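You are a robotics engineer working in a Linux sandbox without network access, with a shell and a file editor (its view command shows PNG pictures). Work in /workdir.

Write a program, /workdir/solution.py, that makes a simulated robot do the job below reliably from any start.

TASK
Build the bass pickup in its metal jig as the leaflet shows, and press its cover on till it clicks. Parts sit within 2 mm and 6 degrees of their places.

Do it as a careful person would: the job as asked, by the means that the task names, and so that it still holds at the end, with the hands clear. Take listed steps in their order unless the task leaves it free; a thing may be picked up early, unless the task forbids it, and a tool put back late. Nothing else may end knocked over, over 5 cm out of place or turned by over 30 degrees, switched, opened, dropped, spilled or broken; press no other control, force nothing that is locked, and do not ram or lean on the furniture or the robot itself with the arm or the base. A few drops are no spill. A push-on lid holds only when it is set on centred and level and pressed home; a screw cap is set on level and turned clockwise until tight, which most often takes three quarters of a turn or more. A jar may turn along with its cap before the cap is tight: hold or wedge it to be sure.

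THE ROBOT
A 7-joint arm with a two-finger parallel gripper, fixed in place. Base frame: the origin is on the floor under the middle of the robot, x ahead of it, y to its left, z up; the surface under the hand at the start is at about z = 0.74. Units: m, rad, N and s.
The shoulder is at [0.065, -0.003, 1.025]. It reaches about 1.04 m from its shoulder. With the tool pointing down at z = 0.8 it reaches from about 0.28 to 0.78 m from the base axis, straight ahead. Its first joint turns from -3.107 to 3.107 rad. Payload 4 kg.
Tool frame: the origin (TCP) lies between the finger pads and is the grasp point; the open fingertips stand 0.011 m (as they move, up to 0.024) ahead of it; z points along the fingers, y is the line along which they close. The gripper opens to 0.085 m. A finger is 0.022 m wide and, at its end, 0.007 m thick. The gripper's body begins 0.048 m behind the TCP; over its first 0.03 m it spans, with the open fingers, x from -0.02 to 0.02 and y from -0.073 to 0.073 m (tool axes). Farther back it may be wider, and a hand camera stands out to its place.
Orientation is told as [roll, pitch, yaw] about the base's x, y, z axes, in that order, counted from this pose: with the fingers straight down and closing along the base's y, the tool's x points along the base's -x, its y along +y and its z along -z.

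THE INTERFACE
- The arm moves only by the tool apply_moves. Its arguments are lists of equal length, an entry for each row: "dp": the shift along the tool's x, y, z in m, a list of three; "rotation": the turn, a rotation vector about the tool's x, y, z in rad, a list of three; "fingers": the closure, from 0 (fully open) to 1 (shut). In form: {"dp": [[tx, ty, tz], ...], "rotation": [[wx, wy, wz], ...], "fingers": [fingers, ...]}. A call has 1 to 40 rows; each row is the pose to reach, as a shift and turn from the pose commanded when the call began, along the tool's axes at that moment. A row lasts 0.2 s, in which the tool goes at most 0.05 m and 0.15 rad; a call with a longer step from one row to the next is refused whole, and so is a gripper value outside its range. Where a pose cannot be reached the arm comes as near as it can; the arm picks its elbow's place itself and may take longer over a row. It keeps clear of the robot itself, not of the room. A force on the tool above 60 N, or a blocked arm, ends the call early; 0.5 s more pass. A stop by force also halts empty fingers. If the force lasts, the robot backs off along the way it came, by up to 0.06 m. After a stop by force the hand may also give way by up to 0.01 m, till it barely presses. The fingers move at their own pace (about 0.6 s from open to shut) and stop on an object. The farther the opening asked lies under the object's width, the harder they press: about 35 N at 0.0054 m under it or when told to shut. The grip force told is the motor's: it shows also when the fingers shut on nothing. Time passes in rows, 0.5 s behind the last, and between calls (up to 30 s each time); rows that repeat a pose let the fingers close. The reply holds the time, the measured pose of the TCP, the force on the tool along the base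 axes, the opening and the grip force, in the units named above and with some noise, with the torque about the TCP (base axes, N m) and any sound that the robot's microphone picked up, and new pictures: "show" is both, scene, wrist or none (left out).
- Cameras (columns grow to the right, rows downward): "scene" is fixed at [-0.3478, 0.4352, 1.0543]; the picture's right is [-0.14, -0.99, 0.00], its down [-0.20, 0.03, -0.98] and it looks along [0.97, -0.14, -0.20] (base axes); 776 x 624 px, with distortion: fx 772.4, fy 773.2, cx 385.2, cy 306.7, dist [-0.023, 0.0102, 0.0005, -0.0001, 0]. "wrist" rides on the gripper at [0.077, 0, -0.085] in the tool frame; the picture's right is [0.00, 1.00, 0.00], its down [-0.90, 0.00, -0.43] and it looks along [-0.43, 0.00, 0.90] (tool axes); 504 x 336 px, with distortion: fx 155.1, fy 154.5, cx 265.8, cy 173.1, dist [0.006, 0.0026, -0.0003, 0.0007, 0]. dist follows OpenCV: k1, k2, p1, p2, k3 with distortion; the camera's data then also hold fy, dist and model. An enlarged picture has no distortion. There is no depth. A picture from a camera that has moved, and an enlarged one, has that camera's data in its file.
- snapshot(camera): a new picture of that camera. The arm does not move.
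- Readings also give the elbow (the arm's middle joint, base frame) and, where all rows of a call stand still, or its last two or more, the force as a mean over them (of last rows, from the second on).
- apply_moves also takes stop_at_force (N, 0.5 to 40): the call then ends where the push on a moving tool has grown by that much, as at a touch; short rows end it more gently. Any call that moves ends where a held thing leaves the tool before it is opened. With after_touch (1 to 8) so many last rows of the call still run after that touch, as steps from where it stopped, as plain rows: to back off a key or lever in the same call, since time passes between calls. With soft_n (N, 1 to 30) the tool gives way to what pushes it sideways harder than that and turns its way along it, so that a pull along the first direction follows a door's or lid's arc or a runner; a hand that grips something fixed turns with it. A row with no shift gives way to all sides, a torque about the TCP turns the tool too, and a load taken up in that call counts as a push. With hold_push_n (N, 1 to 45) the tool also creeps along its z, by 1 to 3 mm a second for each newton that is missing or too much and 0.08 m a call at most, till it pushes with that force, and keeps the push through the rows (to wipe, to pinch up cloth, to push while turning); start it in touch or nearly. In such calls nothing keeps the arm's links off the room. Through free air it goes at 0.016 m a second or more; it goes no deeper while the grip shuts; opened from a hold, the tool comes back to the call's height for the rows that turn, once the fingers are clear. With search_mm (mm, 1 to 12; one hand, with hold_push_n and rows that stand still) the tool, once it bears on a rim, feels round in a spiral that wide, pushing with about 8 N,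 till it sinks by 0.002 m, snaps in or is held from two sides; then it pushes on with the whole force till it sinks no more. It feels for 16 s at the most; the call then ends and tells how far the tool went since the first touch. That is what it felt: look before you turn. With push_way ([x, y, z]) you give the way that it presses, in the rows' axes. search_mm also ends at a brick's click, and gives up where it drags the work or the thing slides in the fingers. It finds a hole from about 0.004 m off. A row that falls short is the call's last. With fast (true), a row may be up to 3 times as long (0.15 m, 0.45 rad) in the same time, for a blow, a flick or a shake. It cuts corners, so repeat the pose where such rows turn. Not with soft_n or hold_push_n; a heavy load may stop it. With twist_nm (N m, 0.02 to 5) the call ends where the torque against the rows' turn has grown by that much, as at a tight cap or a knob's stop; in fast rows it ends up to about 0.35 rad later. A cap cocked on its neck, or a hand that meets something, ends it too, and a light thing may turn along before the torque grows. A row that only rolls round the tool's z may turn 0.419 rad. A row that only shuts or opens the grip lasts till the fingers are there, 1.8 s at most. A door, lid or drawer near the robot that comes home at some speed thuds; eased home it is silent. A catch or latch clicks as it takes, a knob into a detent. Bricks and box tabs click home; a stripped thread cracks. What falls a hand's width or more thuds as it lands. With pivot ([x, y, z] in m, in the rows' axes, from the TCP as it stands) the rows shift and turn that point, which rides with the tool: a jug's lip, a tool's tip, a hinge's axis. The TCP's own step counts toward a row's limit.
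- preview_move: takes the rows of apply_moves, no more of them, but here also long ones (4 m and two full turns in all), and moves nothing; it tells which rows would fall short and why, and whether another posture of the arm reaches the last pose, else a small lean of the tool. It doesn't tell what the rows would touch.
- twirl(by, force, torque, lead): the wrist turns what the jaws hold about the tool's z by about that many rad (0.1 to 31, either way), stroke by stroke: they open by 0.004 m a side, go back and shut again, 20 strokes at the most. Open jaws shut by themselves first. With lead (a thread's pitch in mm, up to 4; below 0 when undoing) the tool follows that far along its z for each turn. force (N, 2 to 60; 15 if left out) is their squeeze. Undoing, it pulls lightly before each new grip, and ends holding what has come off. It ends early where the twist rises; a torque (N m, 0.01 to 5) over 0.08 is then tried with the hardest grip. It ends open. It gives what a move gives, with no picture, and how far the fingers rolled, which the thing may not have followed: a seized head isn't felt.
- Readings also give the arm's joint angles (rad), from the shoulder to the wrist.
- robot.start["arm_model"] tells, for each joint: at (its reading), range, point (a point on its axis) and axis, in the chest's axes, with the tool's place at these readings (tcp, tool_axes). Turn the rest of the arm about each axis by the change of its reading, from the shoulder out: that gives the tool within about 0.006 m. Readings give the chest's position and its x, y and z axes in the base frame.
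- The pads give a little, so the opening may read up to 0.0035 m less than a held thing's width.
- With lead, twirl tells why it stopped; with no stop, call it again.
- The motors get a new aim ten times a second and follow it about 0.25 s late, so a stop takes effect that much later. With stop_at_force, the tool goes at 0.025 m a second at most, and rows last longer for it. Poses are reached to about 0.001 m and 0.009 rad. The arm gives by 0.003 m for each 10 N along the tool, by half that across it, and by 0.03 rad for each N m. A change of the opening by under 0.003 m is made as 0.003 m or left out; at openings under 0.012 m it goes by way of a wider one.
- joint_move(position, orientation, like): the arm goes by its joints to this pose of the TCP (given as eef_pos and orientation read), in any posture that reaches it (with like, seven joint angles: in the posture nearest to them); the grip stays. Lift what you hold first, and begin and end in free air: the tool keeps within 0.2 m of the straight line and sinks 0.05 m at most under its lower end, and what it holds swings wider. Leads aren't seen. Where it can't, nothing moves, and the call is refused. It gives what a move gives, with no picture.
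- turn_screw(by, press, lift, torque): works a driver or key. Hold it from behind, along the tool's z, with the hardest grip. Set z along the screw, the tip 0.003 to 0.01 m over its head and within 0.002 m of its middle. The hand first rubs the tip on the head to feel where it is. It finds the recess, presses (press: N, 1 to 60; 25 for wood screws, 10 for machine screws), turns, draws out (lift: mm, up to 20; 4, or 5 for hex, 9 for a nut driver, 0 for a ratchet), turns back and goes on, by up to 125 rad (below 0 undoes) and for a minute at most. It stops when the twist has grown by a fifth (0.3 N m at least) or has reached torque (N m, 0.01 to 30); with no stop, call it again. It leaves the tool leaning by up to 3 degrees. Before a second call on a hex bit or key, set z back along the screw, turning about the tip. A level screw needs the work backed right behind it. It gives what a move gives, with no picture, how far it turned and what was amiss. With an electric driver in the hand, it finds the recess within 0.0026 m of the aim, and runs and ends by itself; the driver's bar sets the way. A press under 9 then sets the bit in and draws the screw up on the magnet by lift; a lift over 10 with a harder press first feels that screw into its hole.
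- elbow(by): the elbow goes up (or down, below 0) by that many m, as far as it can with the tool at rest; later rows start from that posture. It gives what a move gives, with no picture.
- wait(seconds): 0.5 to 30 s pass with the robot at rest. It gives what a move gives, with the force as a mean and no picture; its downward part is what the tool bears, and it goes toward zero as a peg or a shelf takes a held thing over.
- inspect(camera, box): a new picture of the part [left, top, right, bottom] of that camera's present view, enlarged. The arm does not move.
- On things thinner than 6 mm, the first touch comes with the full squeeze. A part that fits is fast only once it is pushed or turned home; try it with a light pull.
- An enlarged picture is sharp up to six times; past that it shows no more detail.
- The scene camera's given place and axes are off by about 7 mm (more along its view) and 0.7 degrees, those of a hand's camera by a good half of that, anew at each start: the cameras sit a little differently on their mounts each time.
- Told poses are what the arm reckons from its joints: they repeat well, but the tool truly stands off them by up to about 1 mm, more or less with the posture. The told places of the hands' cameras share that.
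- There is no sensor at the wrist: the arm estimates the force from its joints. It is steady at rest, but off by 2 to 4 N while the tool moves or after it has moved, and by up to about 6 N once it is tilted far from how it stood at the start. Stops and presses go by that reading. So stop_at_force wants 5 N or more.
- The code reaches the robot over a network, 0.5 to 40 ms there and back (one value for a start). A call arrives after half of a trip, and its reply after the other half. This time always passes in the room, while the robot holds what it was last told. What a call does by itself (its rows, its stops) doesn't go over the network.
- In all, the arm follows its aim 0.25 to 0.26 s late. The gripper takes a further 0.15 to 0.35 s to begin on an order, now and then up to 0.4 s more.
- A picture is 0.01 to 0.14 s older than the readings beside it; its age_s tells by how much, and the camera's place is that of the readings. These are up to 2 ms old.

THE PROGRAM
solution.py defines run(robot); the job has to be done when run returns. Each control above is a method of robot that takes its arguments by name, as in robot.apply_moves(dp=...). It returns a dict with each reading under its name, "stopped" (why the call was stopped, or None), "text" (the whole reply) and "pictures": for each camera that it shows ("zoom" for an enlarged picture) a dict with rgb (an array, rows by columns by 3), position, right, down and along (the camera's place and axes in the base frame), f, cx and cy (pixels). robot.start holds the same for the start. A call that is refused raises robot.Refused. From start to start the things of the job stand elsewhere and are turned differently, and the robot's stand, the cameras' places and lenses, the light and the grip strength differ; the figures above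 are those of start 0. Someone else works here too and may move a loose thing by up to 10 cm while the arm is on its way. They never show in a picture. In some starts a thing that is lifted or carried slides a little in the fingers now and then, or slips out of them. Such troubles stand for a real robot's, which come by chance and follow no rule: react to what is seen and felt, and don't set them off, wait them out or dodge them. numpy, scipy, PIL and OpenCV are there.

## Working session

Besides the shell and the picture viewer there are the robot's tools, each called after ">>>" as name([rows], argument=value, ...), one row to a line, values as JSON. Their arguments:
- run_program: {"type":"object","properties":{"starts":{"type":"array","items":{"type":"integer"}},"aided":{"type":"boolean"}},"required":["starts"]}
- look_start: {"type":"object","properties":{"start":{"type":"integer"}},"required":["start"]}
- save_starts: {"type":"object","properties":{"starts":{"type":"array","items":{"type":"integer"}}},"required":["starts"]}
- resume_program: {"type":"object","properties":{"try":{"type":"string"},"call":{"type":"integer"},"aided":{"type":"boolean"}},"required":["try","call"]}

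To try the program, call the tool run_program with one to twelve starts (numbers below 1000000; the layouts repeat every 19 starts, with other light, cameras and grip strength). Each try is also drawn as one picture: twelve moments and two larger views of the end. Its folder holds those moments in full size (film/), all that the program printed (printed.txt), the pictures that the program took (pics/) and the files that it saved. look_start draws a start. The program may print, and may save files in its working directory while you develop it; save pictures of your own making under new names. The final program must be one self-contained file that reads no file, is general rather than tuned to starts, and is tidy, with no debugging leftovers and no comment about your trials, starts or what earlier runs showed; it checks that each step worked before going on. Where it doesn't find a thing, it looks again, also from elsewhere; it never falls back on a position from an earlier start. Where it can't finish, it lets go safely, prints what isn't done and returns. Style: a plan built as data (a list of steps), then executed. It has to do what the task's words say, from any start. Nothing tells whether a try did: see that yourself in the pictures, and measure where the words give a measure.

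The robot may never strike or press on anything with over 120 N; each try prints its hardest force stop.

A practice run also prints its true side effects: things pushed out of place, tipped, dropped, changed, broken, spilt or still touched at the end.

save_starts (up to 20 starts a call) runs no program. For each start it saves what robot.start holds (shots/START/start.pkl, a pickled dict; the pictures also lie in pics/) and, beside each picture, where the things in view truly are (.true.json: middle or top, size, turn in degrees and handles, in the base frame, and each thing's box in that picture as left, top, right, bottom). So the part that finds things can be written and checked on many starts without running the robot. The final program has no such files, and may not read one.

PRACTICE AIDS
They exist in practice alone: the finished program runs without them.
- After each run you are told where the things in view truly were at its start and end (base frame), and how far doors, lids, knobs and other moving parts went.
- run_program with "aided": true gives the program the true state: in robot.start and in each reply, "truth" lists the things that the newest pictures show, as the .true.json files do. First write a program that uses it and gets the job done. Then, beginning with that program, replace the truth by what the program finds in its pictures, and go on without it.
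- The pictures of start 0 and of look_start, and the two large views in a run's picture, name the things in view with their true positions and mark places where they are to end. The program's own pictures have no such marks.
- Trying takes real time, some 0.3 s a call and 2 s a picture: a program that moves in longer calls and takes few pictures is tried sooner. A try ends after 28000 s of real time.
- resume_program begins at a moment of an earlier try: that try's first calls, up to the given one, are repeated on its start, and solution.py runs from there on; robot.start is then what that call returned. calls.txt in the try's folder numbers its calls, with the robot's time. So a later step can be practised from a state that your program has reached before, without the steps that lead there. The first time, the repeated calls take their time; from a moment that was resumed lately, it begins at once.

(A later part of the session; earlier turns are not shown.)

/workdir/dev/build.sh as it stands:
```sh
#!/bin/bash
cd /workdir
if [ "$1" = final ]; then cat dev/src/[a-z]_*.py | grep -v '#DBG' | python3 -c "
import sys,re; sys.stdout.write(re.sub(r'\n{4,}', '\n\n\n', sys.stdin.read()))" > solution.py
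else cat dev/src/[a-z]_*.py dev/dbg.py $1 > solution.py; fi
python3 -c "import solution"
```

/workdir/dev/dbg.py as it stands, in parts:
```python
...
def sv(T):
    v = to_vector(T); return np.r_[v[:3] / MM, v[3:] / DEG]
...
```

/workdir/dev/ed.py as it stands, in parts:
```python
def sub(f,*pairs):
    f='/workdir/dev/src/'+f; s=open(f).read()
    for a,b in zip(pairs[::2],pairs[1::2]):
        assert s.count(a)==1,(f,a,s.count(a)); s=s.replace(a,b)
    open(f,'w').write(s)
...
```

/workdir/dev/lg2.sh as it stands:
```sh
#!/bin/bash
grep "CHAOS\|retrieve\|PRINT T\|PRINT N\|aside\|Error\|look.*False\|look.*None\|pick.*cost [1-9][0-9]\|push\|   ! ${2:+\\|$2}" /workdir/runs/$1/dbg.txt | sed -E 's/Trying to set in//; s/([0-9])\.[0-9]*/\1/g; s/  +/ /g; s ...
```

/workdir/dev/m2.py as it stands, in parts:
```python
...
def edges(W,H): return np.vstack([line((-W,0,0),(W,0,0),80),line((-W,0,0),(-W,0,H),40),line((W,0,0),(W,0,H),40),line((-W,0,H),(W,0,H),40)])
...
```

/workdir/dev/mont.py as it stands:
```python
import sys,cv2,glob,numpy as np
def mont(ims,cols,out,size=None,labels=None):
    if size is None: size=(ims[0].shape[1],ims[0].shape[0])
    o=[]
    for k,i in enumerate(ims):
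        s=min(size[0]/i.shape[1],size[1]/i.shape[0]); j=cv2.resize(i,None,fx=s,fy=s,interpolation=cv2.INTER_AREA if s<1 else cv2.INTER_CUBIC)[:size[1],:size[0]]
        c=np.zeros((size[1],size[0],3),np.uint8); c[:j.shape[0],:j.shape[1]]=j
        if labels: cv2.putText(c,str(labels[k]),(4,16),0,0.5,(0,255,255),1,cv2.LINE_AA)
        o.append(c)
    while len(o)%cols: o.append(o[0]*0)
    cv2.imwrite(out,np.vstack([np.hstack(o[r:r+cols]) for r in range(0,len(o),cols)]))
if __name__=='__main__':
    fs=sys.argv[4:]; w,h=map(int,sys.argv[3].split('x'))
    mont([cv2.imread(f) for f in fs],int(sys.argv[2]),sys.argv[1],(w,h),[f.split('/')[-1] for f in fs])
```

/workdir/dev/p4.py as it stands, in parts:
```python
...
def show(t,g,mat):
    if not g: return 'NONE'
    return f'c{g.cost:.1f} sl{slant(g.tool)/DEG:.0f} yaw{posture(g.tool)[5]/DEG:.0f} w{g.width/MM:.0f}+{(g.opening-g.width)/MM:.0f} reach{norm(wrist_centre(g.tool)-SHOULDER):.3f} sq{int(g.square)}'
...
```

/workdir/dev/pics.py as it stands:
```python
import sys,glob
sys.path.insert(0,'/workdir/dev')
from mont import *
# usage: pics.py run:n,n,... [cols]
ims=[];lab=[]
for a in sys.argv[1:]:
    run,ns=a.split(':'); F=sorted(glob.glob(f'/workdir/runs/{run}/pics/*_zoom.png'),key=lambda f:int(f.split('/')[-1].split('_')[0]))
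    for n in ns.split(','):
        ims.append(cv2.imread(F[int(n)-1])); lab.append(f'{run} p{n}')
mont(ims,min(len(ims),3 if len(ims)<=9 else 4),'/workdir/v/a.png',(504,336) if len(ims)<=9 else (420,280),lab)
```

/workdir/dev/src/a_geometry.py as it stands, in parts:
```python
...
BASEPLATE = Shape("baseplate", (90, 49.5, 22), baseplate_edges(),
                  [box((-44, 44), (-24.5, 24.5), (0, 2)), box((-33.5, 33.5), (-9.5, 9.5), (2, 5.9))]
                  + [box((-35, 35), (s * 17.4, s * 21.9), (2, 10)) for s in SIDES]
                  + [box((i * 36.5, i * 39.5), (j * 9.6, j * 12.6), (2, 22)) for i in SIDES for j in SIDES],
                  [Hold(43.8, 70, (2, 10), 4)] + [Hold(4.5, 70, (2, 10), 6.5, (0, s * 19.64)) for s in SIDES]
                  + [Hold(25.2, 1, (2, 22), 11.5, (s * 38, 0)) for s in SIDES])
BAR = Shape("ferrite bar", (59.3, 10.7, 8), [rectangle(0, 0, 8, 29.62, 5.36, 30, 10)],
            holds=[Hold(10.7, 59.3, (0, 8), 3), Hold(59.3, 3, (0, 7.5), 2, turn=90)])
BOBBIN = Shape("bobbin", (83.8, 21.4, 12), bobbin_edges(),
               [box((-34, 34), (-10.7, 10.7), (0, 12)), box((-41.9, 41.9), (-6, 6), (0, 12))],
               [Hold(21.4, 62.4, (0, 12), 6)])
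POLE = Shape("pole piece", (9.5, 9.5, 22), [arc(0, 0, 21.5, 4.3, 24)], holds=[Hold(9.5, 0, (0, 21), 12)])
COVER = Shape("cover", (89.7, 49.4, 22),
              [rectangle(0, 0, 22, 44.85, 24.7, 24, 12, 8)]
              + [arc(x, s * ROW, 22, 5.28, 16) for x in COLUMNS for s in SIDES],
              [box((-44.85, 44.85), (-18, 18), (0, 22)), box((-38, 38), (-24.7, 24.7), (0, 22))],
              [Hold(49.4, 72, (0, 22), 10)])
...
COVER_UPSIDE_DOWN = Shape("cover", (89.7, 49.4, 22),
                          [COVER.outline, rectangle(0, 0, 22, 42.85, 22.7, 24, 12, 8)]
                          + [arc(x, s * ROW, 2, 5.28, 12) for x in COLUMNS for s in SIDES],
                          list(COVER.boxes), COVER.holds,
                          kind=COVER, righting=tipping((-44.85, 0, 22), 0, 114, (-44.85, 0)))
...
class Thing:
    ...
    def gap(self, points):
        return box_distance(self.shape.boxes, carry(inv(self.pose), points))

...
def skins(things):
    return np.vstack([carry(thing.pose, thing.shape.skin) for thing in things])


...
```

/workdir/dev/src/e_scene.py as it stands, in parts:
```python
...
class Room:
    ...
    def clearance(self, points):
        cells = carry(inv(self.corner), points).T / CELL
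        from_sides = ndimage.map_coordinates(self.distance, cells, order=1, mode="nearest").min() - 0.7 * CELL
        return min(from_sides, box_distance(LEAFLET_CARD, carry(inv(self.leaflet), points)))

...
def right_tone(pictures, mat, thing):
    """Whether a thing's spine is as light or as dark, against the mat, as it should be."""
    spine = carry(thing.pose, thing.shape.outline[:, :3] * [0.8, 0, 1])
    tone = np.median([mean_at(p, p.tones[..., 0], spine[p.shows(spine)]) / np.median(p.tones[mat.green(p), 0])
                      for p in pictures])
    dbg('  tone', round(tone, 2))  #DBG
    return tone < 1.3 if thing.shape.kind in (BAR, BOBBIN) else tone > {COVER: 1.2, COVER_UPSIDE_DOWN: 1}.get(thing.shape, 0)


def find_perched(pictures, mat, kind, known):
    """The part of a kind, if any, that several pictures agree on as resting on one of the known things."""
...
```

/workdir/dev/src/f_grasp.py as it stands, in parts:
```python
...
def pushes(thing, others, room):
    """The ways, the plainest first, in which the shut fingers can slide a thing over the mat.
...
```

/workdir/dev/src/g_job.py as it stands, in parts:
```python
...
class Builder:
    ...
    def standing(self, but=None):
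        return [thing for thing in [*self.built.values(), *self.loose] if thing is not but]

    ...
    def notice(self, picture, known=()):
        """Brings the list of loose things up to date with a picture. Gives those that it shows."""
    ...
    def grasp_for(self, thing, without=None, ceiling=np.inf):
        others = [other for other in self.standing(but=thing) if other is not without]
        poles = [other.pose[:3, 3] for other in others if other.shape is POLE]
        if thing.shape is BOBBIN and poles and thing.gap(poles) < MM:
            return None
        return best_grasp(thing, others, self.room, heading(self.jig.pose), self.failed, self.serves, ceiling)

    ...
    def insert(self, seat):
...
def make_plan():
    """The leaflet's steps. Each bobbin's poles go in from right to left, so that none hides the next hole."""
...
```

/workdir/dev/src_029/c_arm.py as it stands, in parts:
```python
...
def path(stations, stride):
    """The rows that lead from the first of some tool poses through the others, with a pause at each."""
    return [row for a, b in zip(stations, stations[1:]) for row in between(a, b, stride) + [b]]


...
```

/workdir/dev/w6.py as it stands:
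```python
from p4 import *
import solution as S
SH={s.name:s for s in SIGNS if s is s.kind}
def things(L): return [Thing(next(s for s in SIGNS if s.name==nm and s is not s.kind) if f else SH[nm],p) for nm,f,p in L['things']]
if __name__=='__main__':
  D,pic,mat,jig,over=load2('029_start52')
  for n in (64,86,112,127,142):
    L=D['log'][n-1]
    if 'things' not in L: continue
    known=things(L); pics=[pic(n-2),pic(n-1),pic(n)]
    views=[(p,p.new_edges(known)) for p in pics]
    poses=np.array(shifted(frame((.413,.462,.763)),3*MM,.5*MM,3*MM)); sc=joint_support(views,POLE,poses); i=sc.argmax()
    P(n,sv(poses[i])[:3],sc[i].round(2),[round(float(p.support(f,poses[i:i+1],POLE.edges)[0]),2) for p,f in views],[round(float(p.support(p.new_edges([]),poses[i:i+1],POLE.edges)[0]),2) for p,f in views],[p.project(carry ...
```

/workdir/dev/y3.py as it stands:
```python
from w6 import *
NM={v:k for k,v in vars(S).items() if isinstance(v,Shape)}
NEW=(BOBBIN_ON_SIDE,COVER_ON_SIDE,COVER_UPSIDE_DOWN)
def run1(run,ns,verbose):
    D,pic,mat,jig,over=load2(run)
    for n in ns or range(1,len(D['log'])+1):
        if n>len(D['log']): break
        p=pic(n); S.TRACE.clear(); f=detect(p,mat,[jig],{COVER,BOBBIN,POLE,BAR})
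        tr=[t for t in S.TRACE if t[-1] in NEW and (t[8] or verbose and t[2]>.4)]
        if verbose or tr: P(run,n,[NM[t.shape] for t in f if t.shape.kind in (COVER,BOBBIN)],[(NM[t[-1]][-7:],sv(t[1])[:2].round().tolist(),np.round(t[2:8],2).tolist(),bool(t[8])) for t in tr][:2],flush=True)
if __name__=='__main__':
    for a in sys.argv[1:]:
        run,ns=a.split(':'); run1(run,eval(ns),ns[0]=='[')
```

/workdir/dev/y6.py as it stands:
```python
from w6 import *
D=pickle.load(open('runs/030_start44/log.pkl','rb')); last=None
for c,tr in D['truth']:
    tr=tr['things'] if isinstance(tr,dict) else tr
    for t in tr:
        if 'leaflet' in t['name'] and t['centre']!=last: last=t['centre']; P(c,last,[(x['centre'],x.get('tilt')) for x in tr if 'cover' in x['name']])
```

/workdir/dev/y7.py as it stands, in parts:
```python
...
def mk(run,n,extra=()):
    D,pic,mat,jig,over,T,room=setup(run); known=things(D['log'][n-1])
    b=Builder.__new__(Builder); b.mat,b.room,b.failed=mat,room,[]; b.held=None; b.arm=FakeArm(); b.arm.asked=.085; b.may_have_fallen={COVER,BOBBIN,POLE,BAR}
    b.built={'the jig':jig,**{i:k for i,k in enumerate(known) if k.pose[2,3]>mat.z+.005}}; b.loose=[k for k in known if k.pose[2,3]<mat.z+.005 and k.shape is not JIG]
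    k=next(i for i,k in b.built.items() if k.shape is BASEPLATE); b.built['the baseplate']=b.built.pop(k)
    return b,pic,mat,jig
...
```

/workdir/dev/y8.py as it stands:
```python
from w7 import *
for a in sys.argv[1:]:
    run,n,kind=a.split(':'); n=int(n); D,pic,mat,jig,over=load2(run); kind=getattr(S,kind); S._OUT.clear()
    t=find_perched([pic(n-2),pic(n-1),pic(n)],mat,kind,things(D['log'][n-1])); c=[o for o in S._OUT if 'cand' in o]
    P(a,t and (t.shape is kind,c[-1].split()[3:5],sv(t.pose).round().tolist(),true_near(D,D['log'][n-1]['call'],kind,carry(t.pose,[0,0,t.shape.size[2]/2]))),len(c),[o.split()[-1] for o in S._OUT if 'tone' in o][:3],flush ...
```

```bash
cd /workdir && python3 - <<'E'
import sys; sys.path.insert(0,'dev')
from ed import *
sub('e_scene.py','thing.shape.outline[:, :3] * [0.8, 0, 1])','thing.shape.edges[:, :3] * [0.8, 0, 1])',
'''    return tone < 1.3 if thing.shape.kind in (BAR, BOBBIN) else tone > {COVER: 1.2, COVER_UPSIDE_DOWN: 1}.get(thing.shape, 0)''',
'''    return tone > 1.2 if thing.shape.kind is COVER else tone < 1.3 or thing.shape.kind in (BASEPLATE, POLE)''')
E
dev/build.sh; (OMP_NUM_THREADS=1 python3 dev/y8.py 030_start44:71:COVER  030_start50:68:COVER 030_start50:84:COVER 029_start48:106:BOBBIN > v/a.txt &  OMP_NUM_THREADS=1 python3 dev/y8.py 030_start50:71:COVER 029_start38:101:COVER 026_start28:82:COVER 023_start14:148:COVER 030_start46:70:COVER > v/b.txt; wait); cat v/a.txt v/b.txt | sed 's/\.0,/,/g'
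```

```text
030_start44:71:COVER None 139 ['0.97', '1.01', '1.01']
030_start50:68:COVER (False, ['0.72', '0.66'], [377, 372, 745, -7, 3, 128.0], np.float64(0.7)) 1 ['1.23']
030_start50:84:COVER (False, ['0.63', '0.58'], [385, 356, 745, -8, -8, 134.0], np.float64(1.4)) 1 ['1.26']
029_start48:106:BOBBIN (True, ['0.45', '0.74'], [363, 594, 754, -23, 19, 156.0], np.float64(1.0)) 1 ['0.74']
030_start50:71:COVER (False, ['0.76', '0.79'], [377, 375, 744, -7, 3, 129.0], np.float64(1.5)) 1 ['1.4']
029_start38:101:COVER (True, ['0.63', '0.56'], [469, 431, 753, -12, -33, 131.0], np.float64(1.9)) 1 ['1.63']
026_start28:82:COVER (True, ['0.5', '0.89'], [398, 512, 763, -0, -0, 135.0], np.float64(0.8)) 1 ['1.54']
023_start14:148:COVER (True, ['0.5', '0.73'], [381, 453, 775, 8, -30, 149.0], np.float64(0.9)) 1 ['1.49']
030_start46:70:COVER (True, ['0.5', '0.68'], [447, 419, 770, 14, 33, 132.0], np.float64(1.1)) 1 ['1.49']
```

```bash
cd /workdir && awk 'length>120 && !/#DBG/ {print FILENAME": "FNR}' dev/src/*.py; rm -rf dev/src_030; cp -r dev/src dev/src_030; dev/build.sh dev/x_tumble.py
```

```text
(no output)
```

>>> run_program(starts=[44,38,40,48], aided=true)

```text
start 44: the program ran to its end; ended at 2464 s after 612 calls; force stops 0; side effects: none; picture: runs/031_start44/film.png
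truly, at the start (base frame, m): brass baseplate middle [0.223, 0.434, 0.751], turned -132.0 degrees; grey ferrite bar middle [0.306, 0.418, 0.744], turned 44.0 degrees; wound bobbin middle [0.357, 0.291, 0.746], turned -12.0 degrees; wound bobbin middle [0.249, 0.27, 0.746], turned -146.0 degrees; steel pole piece middle [0.261, 0.21, 0.751], turned -20.0 degrees; steel pole piece middle [0.47, 0.036, 0.751], turned -44.0 degrees; steel pole piece middle [0.315, 0.36, 0.751], turned 19.0 degrees; steel pole piece middle [0.447, 0.221, 0.751], turned -63.0 degrees; steel pole piece middle [0.155, 0.369, 0.751], turned 141.0 degrees; steel pole piece middle [0.305, 0.216, 0.751], turned 59.0 degrees; steel pole piece middle [0.342, 0.385, 0.751], turned 156.0 degrees; cream bass pickup cover middle [0.385, 0.122, 0.751], turned -58.0 degrees; pole block middle [0.501, 0.182, 0.748], turned -45.0 degrees; bass pickup leaflet middle [0.558, 0.517, 0.873], turned -57.0 degrees
truly, at the end (base frame, m): brass baseplate middle [0.434, 0.335, 0.769], turned -45.0 degrees; wound bobbin middle [0.442, 0.342, 0.775], turned -45.0 degrees; wound bobbin middle [0.427, 0.327, 0.775], turned 135.0 degrees; steel pole piece middle [0.261, 0.21, 0.751], turned -20.0 degrees; steel pole piece middle [0.47, 0.036, 0.751], turned -44.0 degrees; steel pole piece middle [0.315, 0.36, 0.751], turned 19.0 degrees; steel pole piece middle [0.447, 0.221, 0.751], turned -63.0 degrees; steel pole piece middle [0.622, 0.21, 0.751], turned -128.0 degrees; steel pole piece middle [0.155, 0.369, 0.751], turned 141.0 degrees; steel pole piece middle [0.305, 0.216, 0.751], turned 59.0 degrees; steel pole piece middle [0.342, 0.385, 0.751], turned 156.0 degrees; cream bass pickup cover middle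 [0.5, 0.409, 0.751], turned -58.0 degrees; pole block middle [0.501, 0.182, 0.748], turned -45.0 degrees; bass pickup leaflet middle [0.572, 0.529, 0.873], turned -56.0 degrees
Trying to set in the baseplate: the baseplate left the fingers.
Trying to set in the front bobbin: the bobbin left the fingers.
Trying to set in the front bobbin: the bobbin left the fingers.
Trying to set in the front bobbin: the bobbin left the fingers.
Trying to set in the front bobbin: the bobbin left the fingers.
Trying to set in the front bobbin: the bobbin left the fingers.
Trying to set in the cover: the cover left the fingers.
Trying to set in the cover: the cover left the fingers.
Trying to set in the cover: the cover left the fingers.
Trying to set in the cover: the fingers did not close on the cover.
Trying to set in the cover: no cover is where the hand can take it.
Trying to set in the cover: no cover is where the hand can take it.
Trying to set in the cover: no cover is where the hand can take it.
Trying to set in the cover: no cover is where the hand can take it.
Trying to set in the cover: no cover is where the hand can take it.
Trying to set in the cover: no cover is where the hand can take it.
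Trying to set in the cover: no cover is where the hand can take it.
Trying to set in the cover: no cover is where the hand can take it.
Trying to set in the cover: no cover is where the hand can take it.
Trying to set in the cover: no cover is where the hand can take it.
Not done: set in the cover; press the cover till it clicks; take the hand away.

start 38: the program ran to its end; ended at 1698 s after 545 calls; force stops 0; side effects: none; picture: runs/031_start38/film.png
truly, at the start (base frame, m): brass baseplate middle [0.451, 0.611, 0.751], turned -157.0 degrees; grey ferrite bar middle [0.387, 0.45, 0.744], turned 131.0 degrees; wound bobbin middle [0.365, 0.357, 0.746], turned 36.0 degrees; wound bobbin middle [0.341, 0.56, 0.746], turned -169.0 degrees; steel pole piece middle [0.32, 0.38, 0.751], turned -56.0 degrees; steel pole piece middle [0.674, 0.423, 0.751], turned 147.0 degrees; steel pole piece middle [0.566, 0.557, 0.751], turned -130.0 degrees; steel pole piece middle [0.543, 0.524, 0.751], turned 120.0 degrees; steel pole piece middle [0.457, 0.404, 0.751], turned 81.0 degrees; steel pole piece middle [0.593, 0.197, 0.751], turned 175.0 degrees; steel pole piece middle [0.681, 0.25, 0.751], turned -70.0 degrees; steel pole piece middle [0.389, 0.526, 0.751], turned -66.0 degrees; cream bass pickup cover middle [0.442, 0.305, 0.751], turned -134.0 degrees; pole block middle [0.571, 0.324, 0.748], turned -45.0 degrees
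truly, at the end (base frame, m): brass baseplate middle [0.504, 0.475, 0.769], turned -45.0 degrees; wound bobbin middle [0.512, 0.483, 0.775], turned 135.0 degrees; wound bobbin middle [0.496, 0.468, 0.775], turned -45.0 degrees; steel pole piece middle [0.32, 0.38, 0.751], turned -56.0 degrees; steel pole piece middle [0.674, 0.423, 0.751], turned 147.0 degrees; steel pole piece middle [0.566, 0.557, 0.751], turned -130.0 degrees; steel pole piece middle [0.543, 0.524, 0.751], turned 120.0 degrees; steel pole piece middle [0.471, 0.352, 0.745], turned -52.0 degrees; steel pole piece middle [0.593, 0.197, 0.751], turned 175.0 degrees; steel pole piece middle [0.681, 0.25, 0.751], turned -70.0 degrees; steel pole piece middle [0.389, 0.526, 0.751], turned -66.0 degrees; cream bass pickup cover middle [0.523, 0.493, 0.779], turned -46.0 degrees; pole block middle [0.571, 0.324, 0.748], turned -45.0 degrees
Trying to set in the front bobbin: the bobbin left the fingers.
Trying to set in the front bobbin: the bobbin left the fingers.
Trying to set in the front bobbin: the bobbin left the fingers.
Trying to set in the cover: the cover left the fingers.
Trying to set in the cover: the cover left the fingers.
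Trying to set in the cover: the cover left the fingers.
Trying to set in the cover: the cover left the fingers.
Trying to set in the cover: no cover is where the hand can take it.
Trying to set in the cover: no cover is where the hand can take it.
Trying to set in the cover: no cover is where the hand can take it.
Trying to set in the cover: no cover is where the hand can take it.
Trying to set in the cover: no cover is where the hand can take it.
Trying to set in the cover: no cover is where the hand can take it.
Trying to set in the cover: no cover is where the hand can take it.
Trying to set in the cover: no cover is where the hand can take it.
Trying to set in the cover: no cover is where the hand can take it.
Trying to set in the cover: no cover is where the hand can take it.
Not done: set in the cover; press the cover till it clicks; take the hand away.

start 40: the program ran to its end; ended at 1955 s after 530 calls; force stops 0; side effects: none; picture: runs/031_start40/film.png
truly, at the start (base frame, m): brass baseplate middle [0.546, 0.573, 0.751], turned -41.0 degrees; grey ferrite bar middle [0.269, 0.652, 0.744], turned -88.0 degrees; wound bobbin middle [0.387, 0.327, 0.746], turned -46.0 degrees; wound bobbin middle [0.302, 0.59, 0.746], turned 45.0 degrees; steel pole piece middle [0.346, 0.549, 0.751], turned -53.0 degrees; steel pole piece middle [0.342, 0.498, 0.751], turned 88.0 degrees; steel pole piece middle [0.672, 0.458, 0.751], turned 25.0 degrees; steel pole piece middle [0.57, 0.477, 0.751], turned 146.0 degrees; steel pole piece middle [0.226, 0.431, 0.751], turned -82.0 degrees; steel pole piece middle [0.356, 0.41, 0.751], turned -85.0 degrees; steel pole piece middle [0.365, 0.578, 0.751], turned 143.0 degrees; steel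 pole piece middle [0.379, 0.618, 0.751], turned -28.0 degrees; cream bass pickup cover middle [0.633, 0.262, 0.751], turned -143.0 degrees; hand brush middle [0.085, 0.7, 0.889], turned -43.0 degrees; pole block middle [0.536, 0.359, 0.748], turned -45.0 degrees
truly, at the end (base frame, m): brass baseplate middle [0.47, 0.511, 0.769], turned -45.0 degrees; grey ferrite bar middle [0.47, 0.511, 0.765], turned 135.0 degrees; wound bobbin middle [0.478, 0.519, 0.775], turned -45.0 degrees; wound bobbin middle [0.447, 0.444, 0.746], turned 134.0 degrees; steel pole piece middle [0.346, 0.549, 0.751], turned -53.0 degrees; steel pole piece middle [0.342, 0.498, 0.751], turned 88.0 degrees; steel pole piece middle [0.672, 0.458, 0.751], turned 25.0 degrees; steel pole piece middle [0.57, 0.477, 0.751], turned 146.0 degrees; steel pole piece middle [0.226, 0.431, 0.751], turned -82.0 degrees; steel pole piece middle [0.356, 0.41, 0.751], turned -85.0 degrees; steel pole piece middle [0.365, 0.578, 0.751], turned 143.0 degrees; steel pole piece middle [0.379, 0.618, 0.751], turned -28.0 degrees; cream bass pickup cover middle [0.633, 0.262, 0.751], turned -143.0 degrees; pole block middle [0.536, 0.359, 0.748], turned -45.0 degrees; bass pickup leaflet middle [0.701, 0.643, 0.873], turned -41.0 degrees
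Trying to set in the front bobbin: the bobbin left the fingers.
Trying to set in the front bobbin: no bobbin is where the hand can take it.
Trying to set in the front bobbin: no bobbin is where the hand can take it.
Trying to set in the front bobbin: no bobbin is where the hand can take it.
Trying to set in the front bobbin: no bobbin is where the hand can take it.
Trying to set in the front bobbin: no bobbin is where the hand can take it.
Trying to set in the front bobbin: no bobbin is where the hand can take it.
Trying to set in the front bobbin: no bobbin is where the hand can take it.
Trying to set in the front bobbin: no bobbin is where the hand can take it.
Trying to set in the front bobbin: no bobbin is where the hand can take it.
Trying to set in the front bobbin: no bobbin is where the hand can take it.
Trying to set in the front bobbin: no bobbin is where the hand can take it.
Trying to set in the front bobbin: no bobbin is where the hand can take it.
Trying to set in the front bobbin: no bobbin is where the hand can take it.
Not done: set in the front bobbin; set in the cover; press the cover till it clicks; take the hand away.

start 48: the program ran to its end; ended at 2265 s after 595 calls; force stops 0; side effects: none; picture: runs/031_start48/film.png
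truly, at the start (base frame, m): brass baseplate middle [0.462, 0.631, 0.751], turned 144.0 degrees; grey ferrite bar middle [0.36, 0.722, 0.744], turned 178.0 degrees; wound bobbin middle [0.315, 0.636, 0.746], turned 74.0 degrees; wound bobbin middle [0.195, 0.594, 0.746], turned -131.0 degrees; steel pole piece middle [0.414, 0.413, 0.751], turned 31.0 degrees; steel pole piece middle [0.586, 0.467, 0.751], turned 40.0 degrees; steel pole piece middle [0.519, 0.567, 0.751], turned -94.0 degrees; steel pole piece middle [0.29, 0.363, 0.751], turned 56.0 degrees; steel pole piece middle [0.522, 0.335, 0.751], turned -87.0 degrees; steel pole piece middle [0.252, 0.68, 0.751], turned 84.0 degrees; steel pole piece middle [0.241, 0.449, 0.751], turned -81.0 degrees; steel pole piece middle [0.4, 0.353, 0.751], turned -63.0 degrees; cream bass pickup cover middle [0.34, 0.455, 0.751], turned -94.0 degrees; pole block middle [0.5, 0.395, 0.748], turned -45.0 degrees; hand brush middle [0.049, 0.735, 0.889], turned -43.0 degrees
truly, at the end (base frame, m): brass baseplate middle [0.434, 0.547, 0.769], turned 135.0 degrees; grey ferrite bar middle [0.434, 0.546, 0.765], turned 135.0 degrees; wound bobbin middle [0.442, 0.555, 0.775], turned 135.0 degrees; wound bobbin middle [0.517, 0.64, 0.746], turned -44.0 degrees; steel pole piece middle [0.414, 0.413, 0.751], turned 31.0 degrees; steel pole piece middle [0.586, 0.467, 0.751], turned 40.0 degrees; steel pole piece middle [0.519, 0.567, 0.751], turned -94.0 degrees; steel pole piece middle [0.29, 0.363, 0.751], turned 56.0 degrees; steel pole piece middle [0.522, 0.335, 0.751], turned -87.0 degrees; steel pole piece middle [0.252, 0.68, 0.751], turned 84.0 degrees; steel pole piece middle [0.241, 0.449, 0.751],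 turned -81.0 degrees; steel pole piece middle [0.4, 0.353, 0.751], turned -63.0 degrees; cream bass pickup cover middle [0.34, 0.455, 0.751], turned -94.0 degrees; pole block middle [0.5, 0.395, 0.748], turned -45.0 degrees; bass pickup leaflet middle [0.587, 0.727, 0.873], turned -44.0 degrees
Trying to set in the baseplate: the baseplate left the fingers.
Trying to set in the baseplate: the baseplate is not seen in its seat.
Trying to set in the front bobbin: the bobbin left the fingers.
Trying to set in the front bobbin: no bobbin is where the hand can take it.
Trying to set in the front bobbin: no bobbin is where the hand can take it.
Trying to set in the front bobbin: no bobbin is where the hand can take it.
Trying to set in the front bobbin: no bobbin is where the hand can take it.
Trying to set in the front bobbin: no bobbin is where the hand can take it.
Trying to set in the front bobbin: no bobbin is where the hand can take it.
Trying to set in the front bobbin: no bobbin is where the hand can take it.
Trying to set in the front bobbin: no bobbin is where the hand can take it.
Trying to set in the front bobbin: no bobbin is where the hand can take it.
Trying to set in the front bobbin: no bobbin is where the hand can take it.
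Trying to set in the front bobbin: no bobbin is where the hand can take it.
Trying to set in the front bobbin: no bobbin is where the hand can take it.
Trying to set in the front bobbin: no bobbin is where the hand can take it.
Not done: set in the front bobbin; set in the cover; press the cover till it clicks; take the hand away.
```

```bash
cd /workdir; sed -i "s#runs/030_start44/log.pkl#runs/031_start44/log.pkl#" dev/y6.py; python3 dev/y6.py; dev/lg2.sh 031_start44 "shut" | grep -A16 "CHAOS the cover" | tail -18; for r in 38 40 48; do dev/lg2.sh 031_start$r | grep -A4 CHAOS | tail -4; done
```

```text
0 [0.558, 0.517, 0.873] [([0.385, 0.122, 0.751], 0)]
313 [0.572, 0.529, 0.873] [([0.504, 0.411, 0.751], 0)]
[295/p76] shut 49 [0 0 2] [0 0 0 0 0 0]
[298/p76] CHAOS the cover [-11 106 70 48 0 0]
[299/p76] PRINT the cover: the cover left the fingers.
[307/p79] retrieve cover [500 417 810 46 -19 -42] None
[309/p80] pick [-25 -2 38 0 -179 -12] cost 30 open 61 slant 8
[313/p80] ! stopped in row 1: the held thing left the tool; the commanded pose is now the measured one None 
[313/p80] shut 0 [0 -1 1] [1 2 -7 0 0 0]
[314/p80] PRINT the cover: the fingers did not close on the cover.
[330/p90] PRINT the cover: no cover is where the hand can take it.
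[338/p93] retrieve cover [500 182 739 0 0 44] None
[345/p96] retrieve cover [500 409 740 0 0 121] None
[351/p99] retrieve cover [433 334 739 0 0 -44] None
[362/p108] PRINT the cover: no cover is where the hand can take it.
[370/p111] retrieve cover [500 182 739 0 0 44] None
[376/p114] retrieve cover [500 409 740 0 0 121] None
[382/p117] retrieve cover [433 334 739 0 0 -44] None
[393/p126] PRINT the cover: no cover is where the hand can take it.
[401/p129] retrieve cover [500 183 739 0 0 45 ] None
[305/p82] PRINT the cover: the cover left the fingers.
[313/p85] retrieve cover [513 474 791 0 0 -44] [519 489 769 13 33 130]
[324/p94] PRINT the cover: no cover is where the hand can take it.
[331/p97] retrieve cover [570 325 739 0 0 44] None
[149/p41] PRINT the front bobbin: the bobbin left the fingers.
[158/p44] retrieve bobbin [425 422 801 49 -20 -41] None
[169/p53] PRINT the front bobbin: no bobbin is where the hand can take it.
[176/p56] retrieve bobbin [633 262 739 0 0 36] None
[176/p46] PRINT the front bobbin: the bobbin left the fingers.
[185/p49] retrieve bobbin [497 621 805 54 -22 -40] None
[199/p59] PRINT the front bobbin: no bobbin is where the hand can take it.
[207/p62] retrieve bobbin [340 454 740 0 0 86] None
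```

```bash
cd /workdir && dev/build.sh && python3 dev/pics.py 031_start44:79,80,96 031_start38:84,85 031_start40:43,44 031_start48:48,49;  python3 - <<'E'
import cv2
im=cv2.imread('/workdir/v/a.png'); cv2.imwrite('/workdir/v/a.png',cv2.resize(im,None,fx=.75,fy=.75,interpolation=cv2.INTER_AREA))
E
```

```text
(no output)
```

View /workdir/v/a.png

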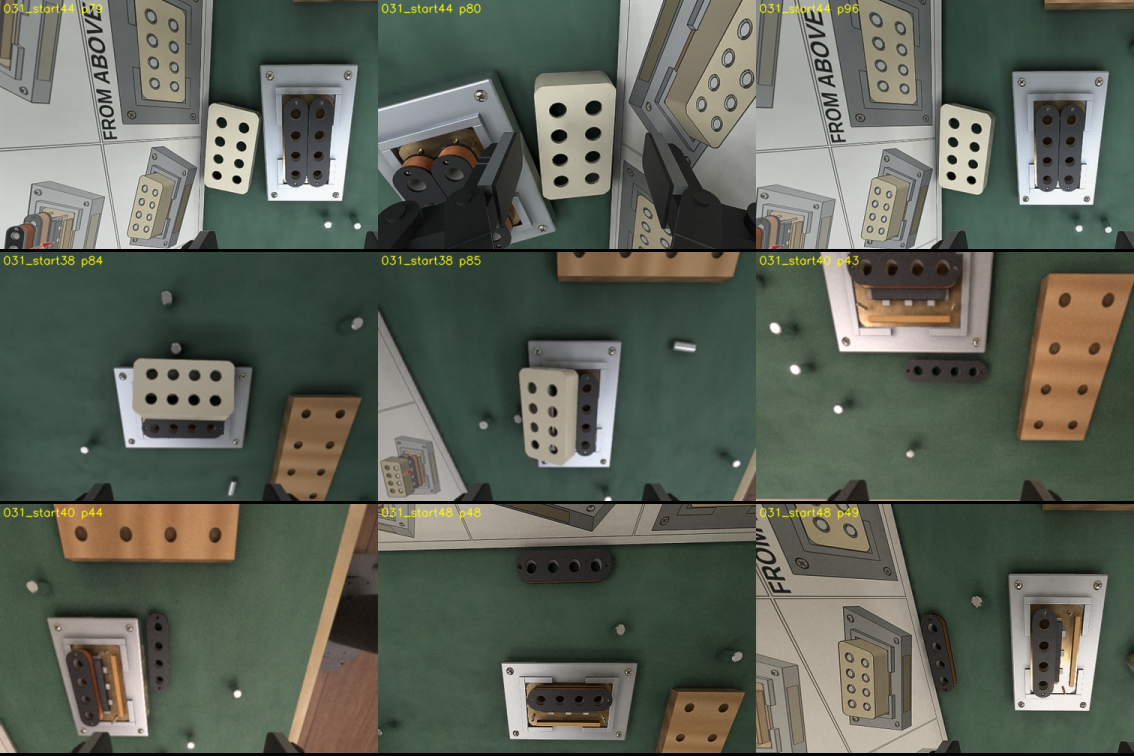

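```bash
cd /workdir && diff -r dev/src dev/src_030 && echo same; cat > dev/z1.py <<'E'
from y7 import *
run,n,kind=sys.argv[1].split(':'); n=int(n); kind=getattr(S,kind)
b,pic,mat,jig=mk(run,n); b.seat=make_plan()[-3 if kind is COVER else 4].arguments[0]
part=find_perched([pic(n-2),pic(n-1),pic(n)],mat,kind,b.standing()) if len(sys.argv)>2 else None
for k in (n-2,n-1,n): b.notice(pic(k),[part] if part else [])
for t in [part] if part else b.loose:
    if t.shape.kind is kind:
        t0=time.time(); oth=b.standing(but=t)
        P(run,NM[t.shape],sv(inv(jig.pose)@t.pose).round(1),'gap',round(t.gap(skins(oth))*1e3,1),'room',round(b.room.clearance(skins([t]))*1e3,1),show(t,b.grasp_for(t),mat),round(time.time()-t0))
        P('  near',[(k.shape.name[:4],sv(inv(jig.pose)@k.pose)[:2].round().tolist()) for k in oth if t.gap(skins([k]))<.07])
        if not part:
            ps=list(pushes(t,oth,b.room)); P('  pushes',len(ps),{tuple(sv(inv(jig.pose)@p.shift@jig.pose)[:2].round()) for p in ps},round(time.time()-t0))
E
(OMP_NUM_THREADS=1 timeout 400 python3 dev/z1.py 031_start40:44:BOBBIN > v/a.txt 2>&1; OMP_NUM_THREADS=1 timeout 150 python3 dev/z1.py 031_start38:85:COVER p >> v/a.txt 2>&1) & (OMP_NUM_THREADS=1 timeout 250 python3 dev/z1.py 031_start48:49:BOBBIN > v/b.txt 2>&1; OMP_NUM_THREADS=1 timeout 250 python3 dev/z1.py 031_start44:79:COVER >> v/b.txt 2>&1); wait; cat v/a.txt v/b.txt | sed 's/np.float64//g; s/\.0\([],)]\)/\1/g'
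```

```text
same
031_start40 BOBBIN [ 32.2 -62.1   0.4  -0.    0.  179.3] gap 6.0 room 185.4 NONE 17
  near [('jig', [0, 0]), ('ferr', [0, -0]), ('bobb', [1, 11]), ('base', [0, 0]), ('pole', [155, -60])]
  pushes 18 {((-70), (1)), ((-40), (1))} 26
031_start38 COVER [  1.8  20.4  30.    0.1  44.  173.2] gap -10.0 room 112.3 NONE 0
  near [('jig', [-0, 0]), ('ferr', [-0, -0]), ('bobb', [0, 11]), ('bobb', [0, -12]), ('base', [0, -0]), ('pole', [-13, 100]), ('pole', [-6, 62])]
031_start48 BOBBIN [  -7.3  124.9    0.6   -0.     0.  -178.5] gap 38.8 room 3.9 c28.8 sl20 yaw-43 w21+6 reach0.675 sq0 2
  near [('jig', [0, -0]), ('pole', [47, 75])]
  pushes 0 set() 17
031_start44 COVER [-10.   81.    0.7   0.   -0.  166.7] gap 3.5 room 3.9 c21.5 sl8 yaw-58 w49+12 reach0.546 sq0 51
  near [('jig', [-0, 0]), ('ferr', [-0, 0]), ('bobb', [0, 11]), ('bobb', [-0, -11]), ('base', [0, 0])]
  pushes 2 {((-39), (9))} 63
```

```bash
cd /workdir && ls && wc -l dev/src/*.py && cat dev/build.sh
```

```text
dev
pics
runs
shots
solution.py
start0
v
  340 dev/src/a_geometry.py
  187 dev/src/b_picture.py
  145 dev/src/c_arm.py
   42 dev/src/d_calib.py
  370 dev/src/e_scene.py
  141 dev/src/f_grasp.py
  574 dev/src/g_job.py
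 1799 total
#!/bin/bash
cd /workdir
if [ "$1" = final ]; then cat dev/src/[a-z]_*.py | grep -v '#DBG' | python3 -c "
import sys,re; sys.stdout.write(re.sub(r'\n{4,}', '\n\n\n', sys.stdin.read()))" > solution.py
else cat dev/src/[a-z]_*.py dev/dbg.py $1 > solution.py; fi
python3 -c "import solution"
```

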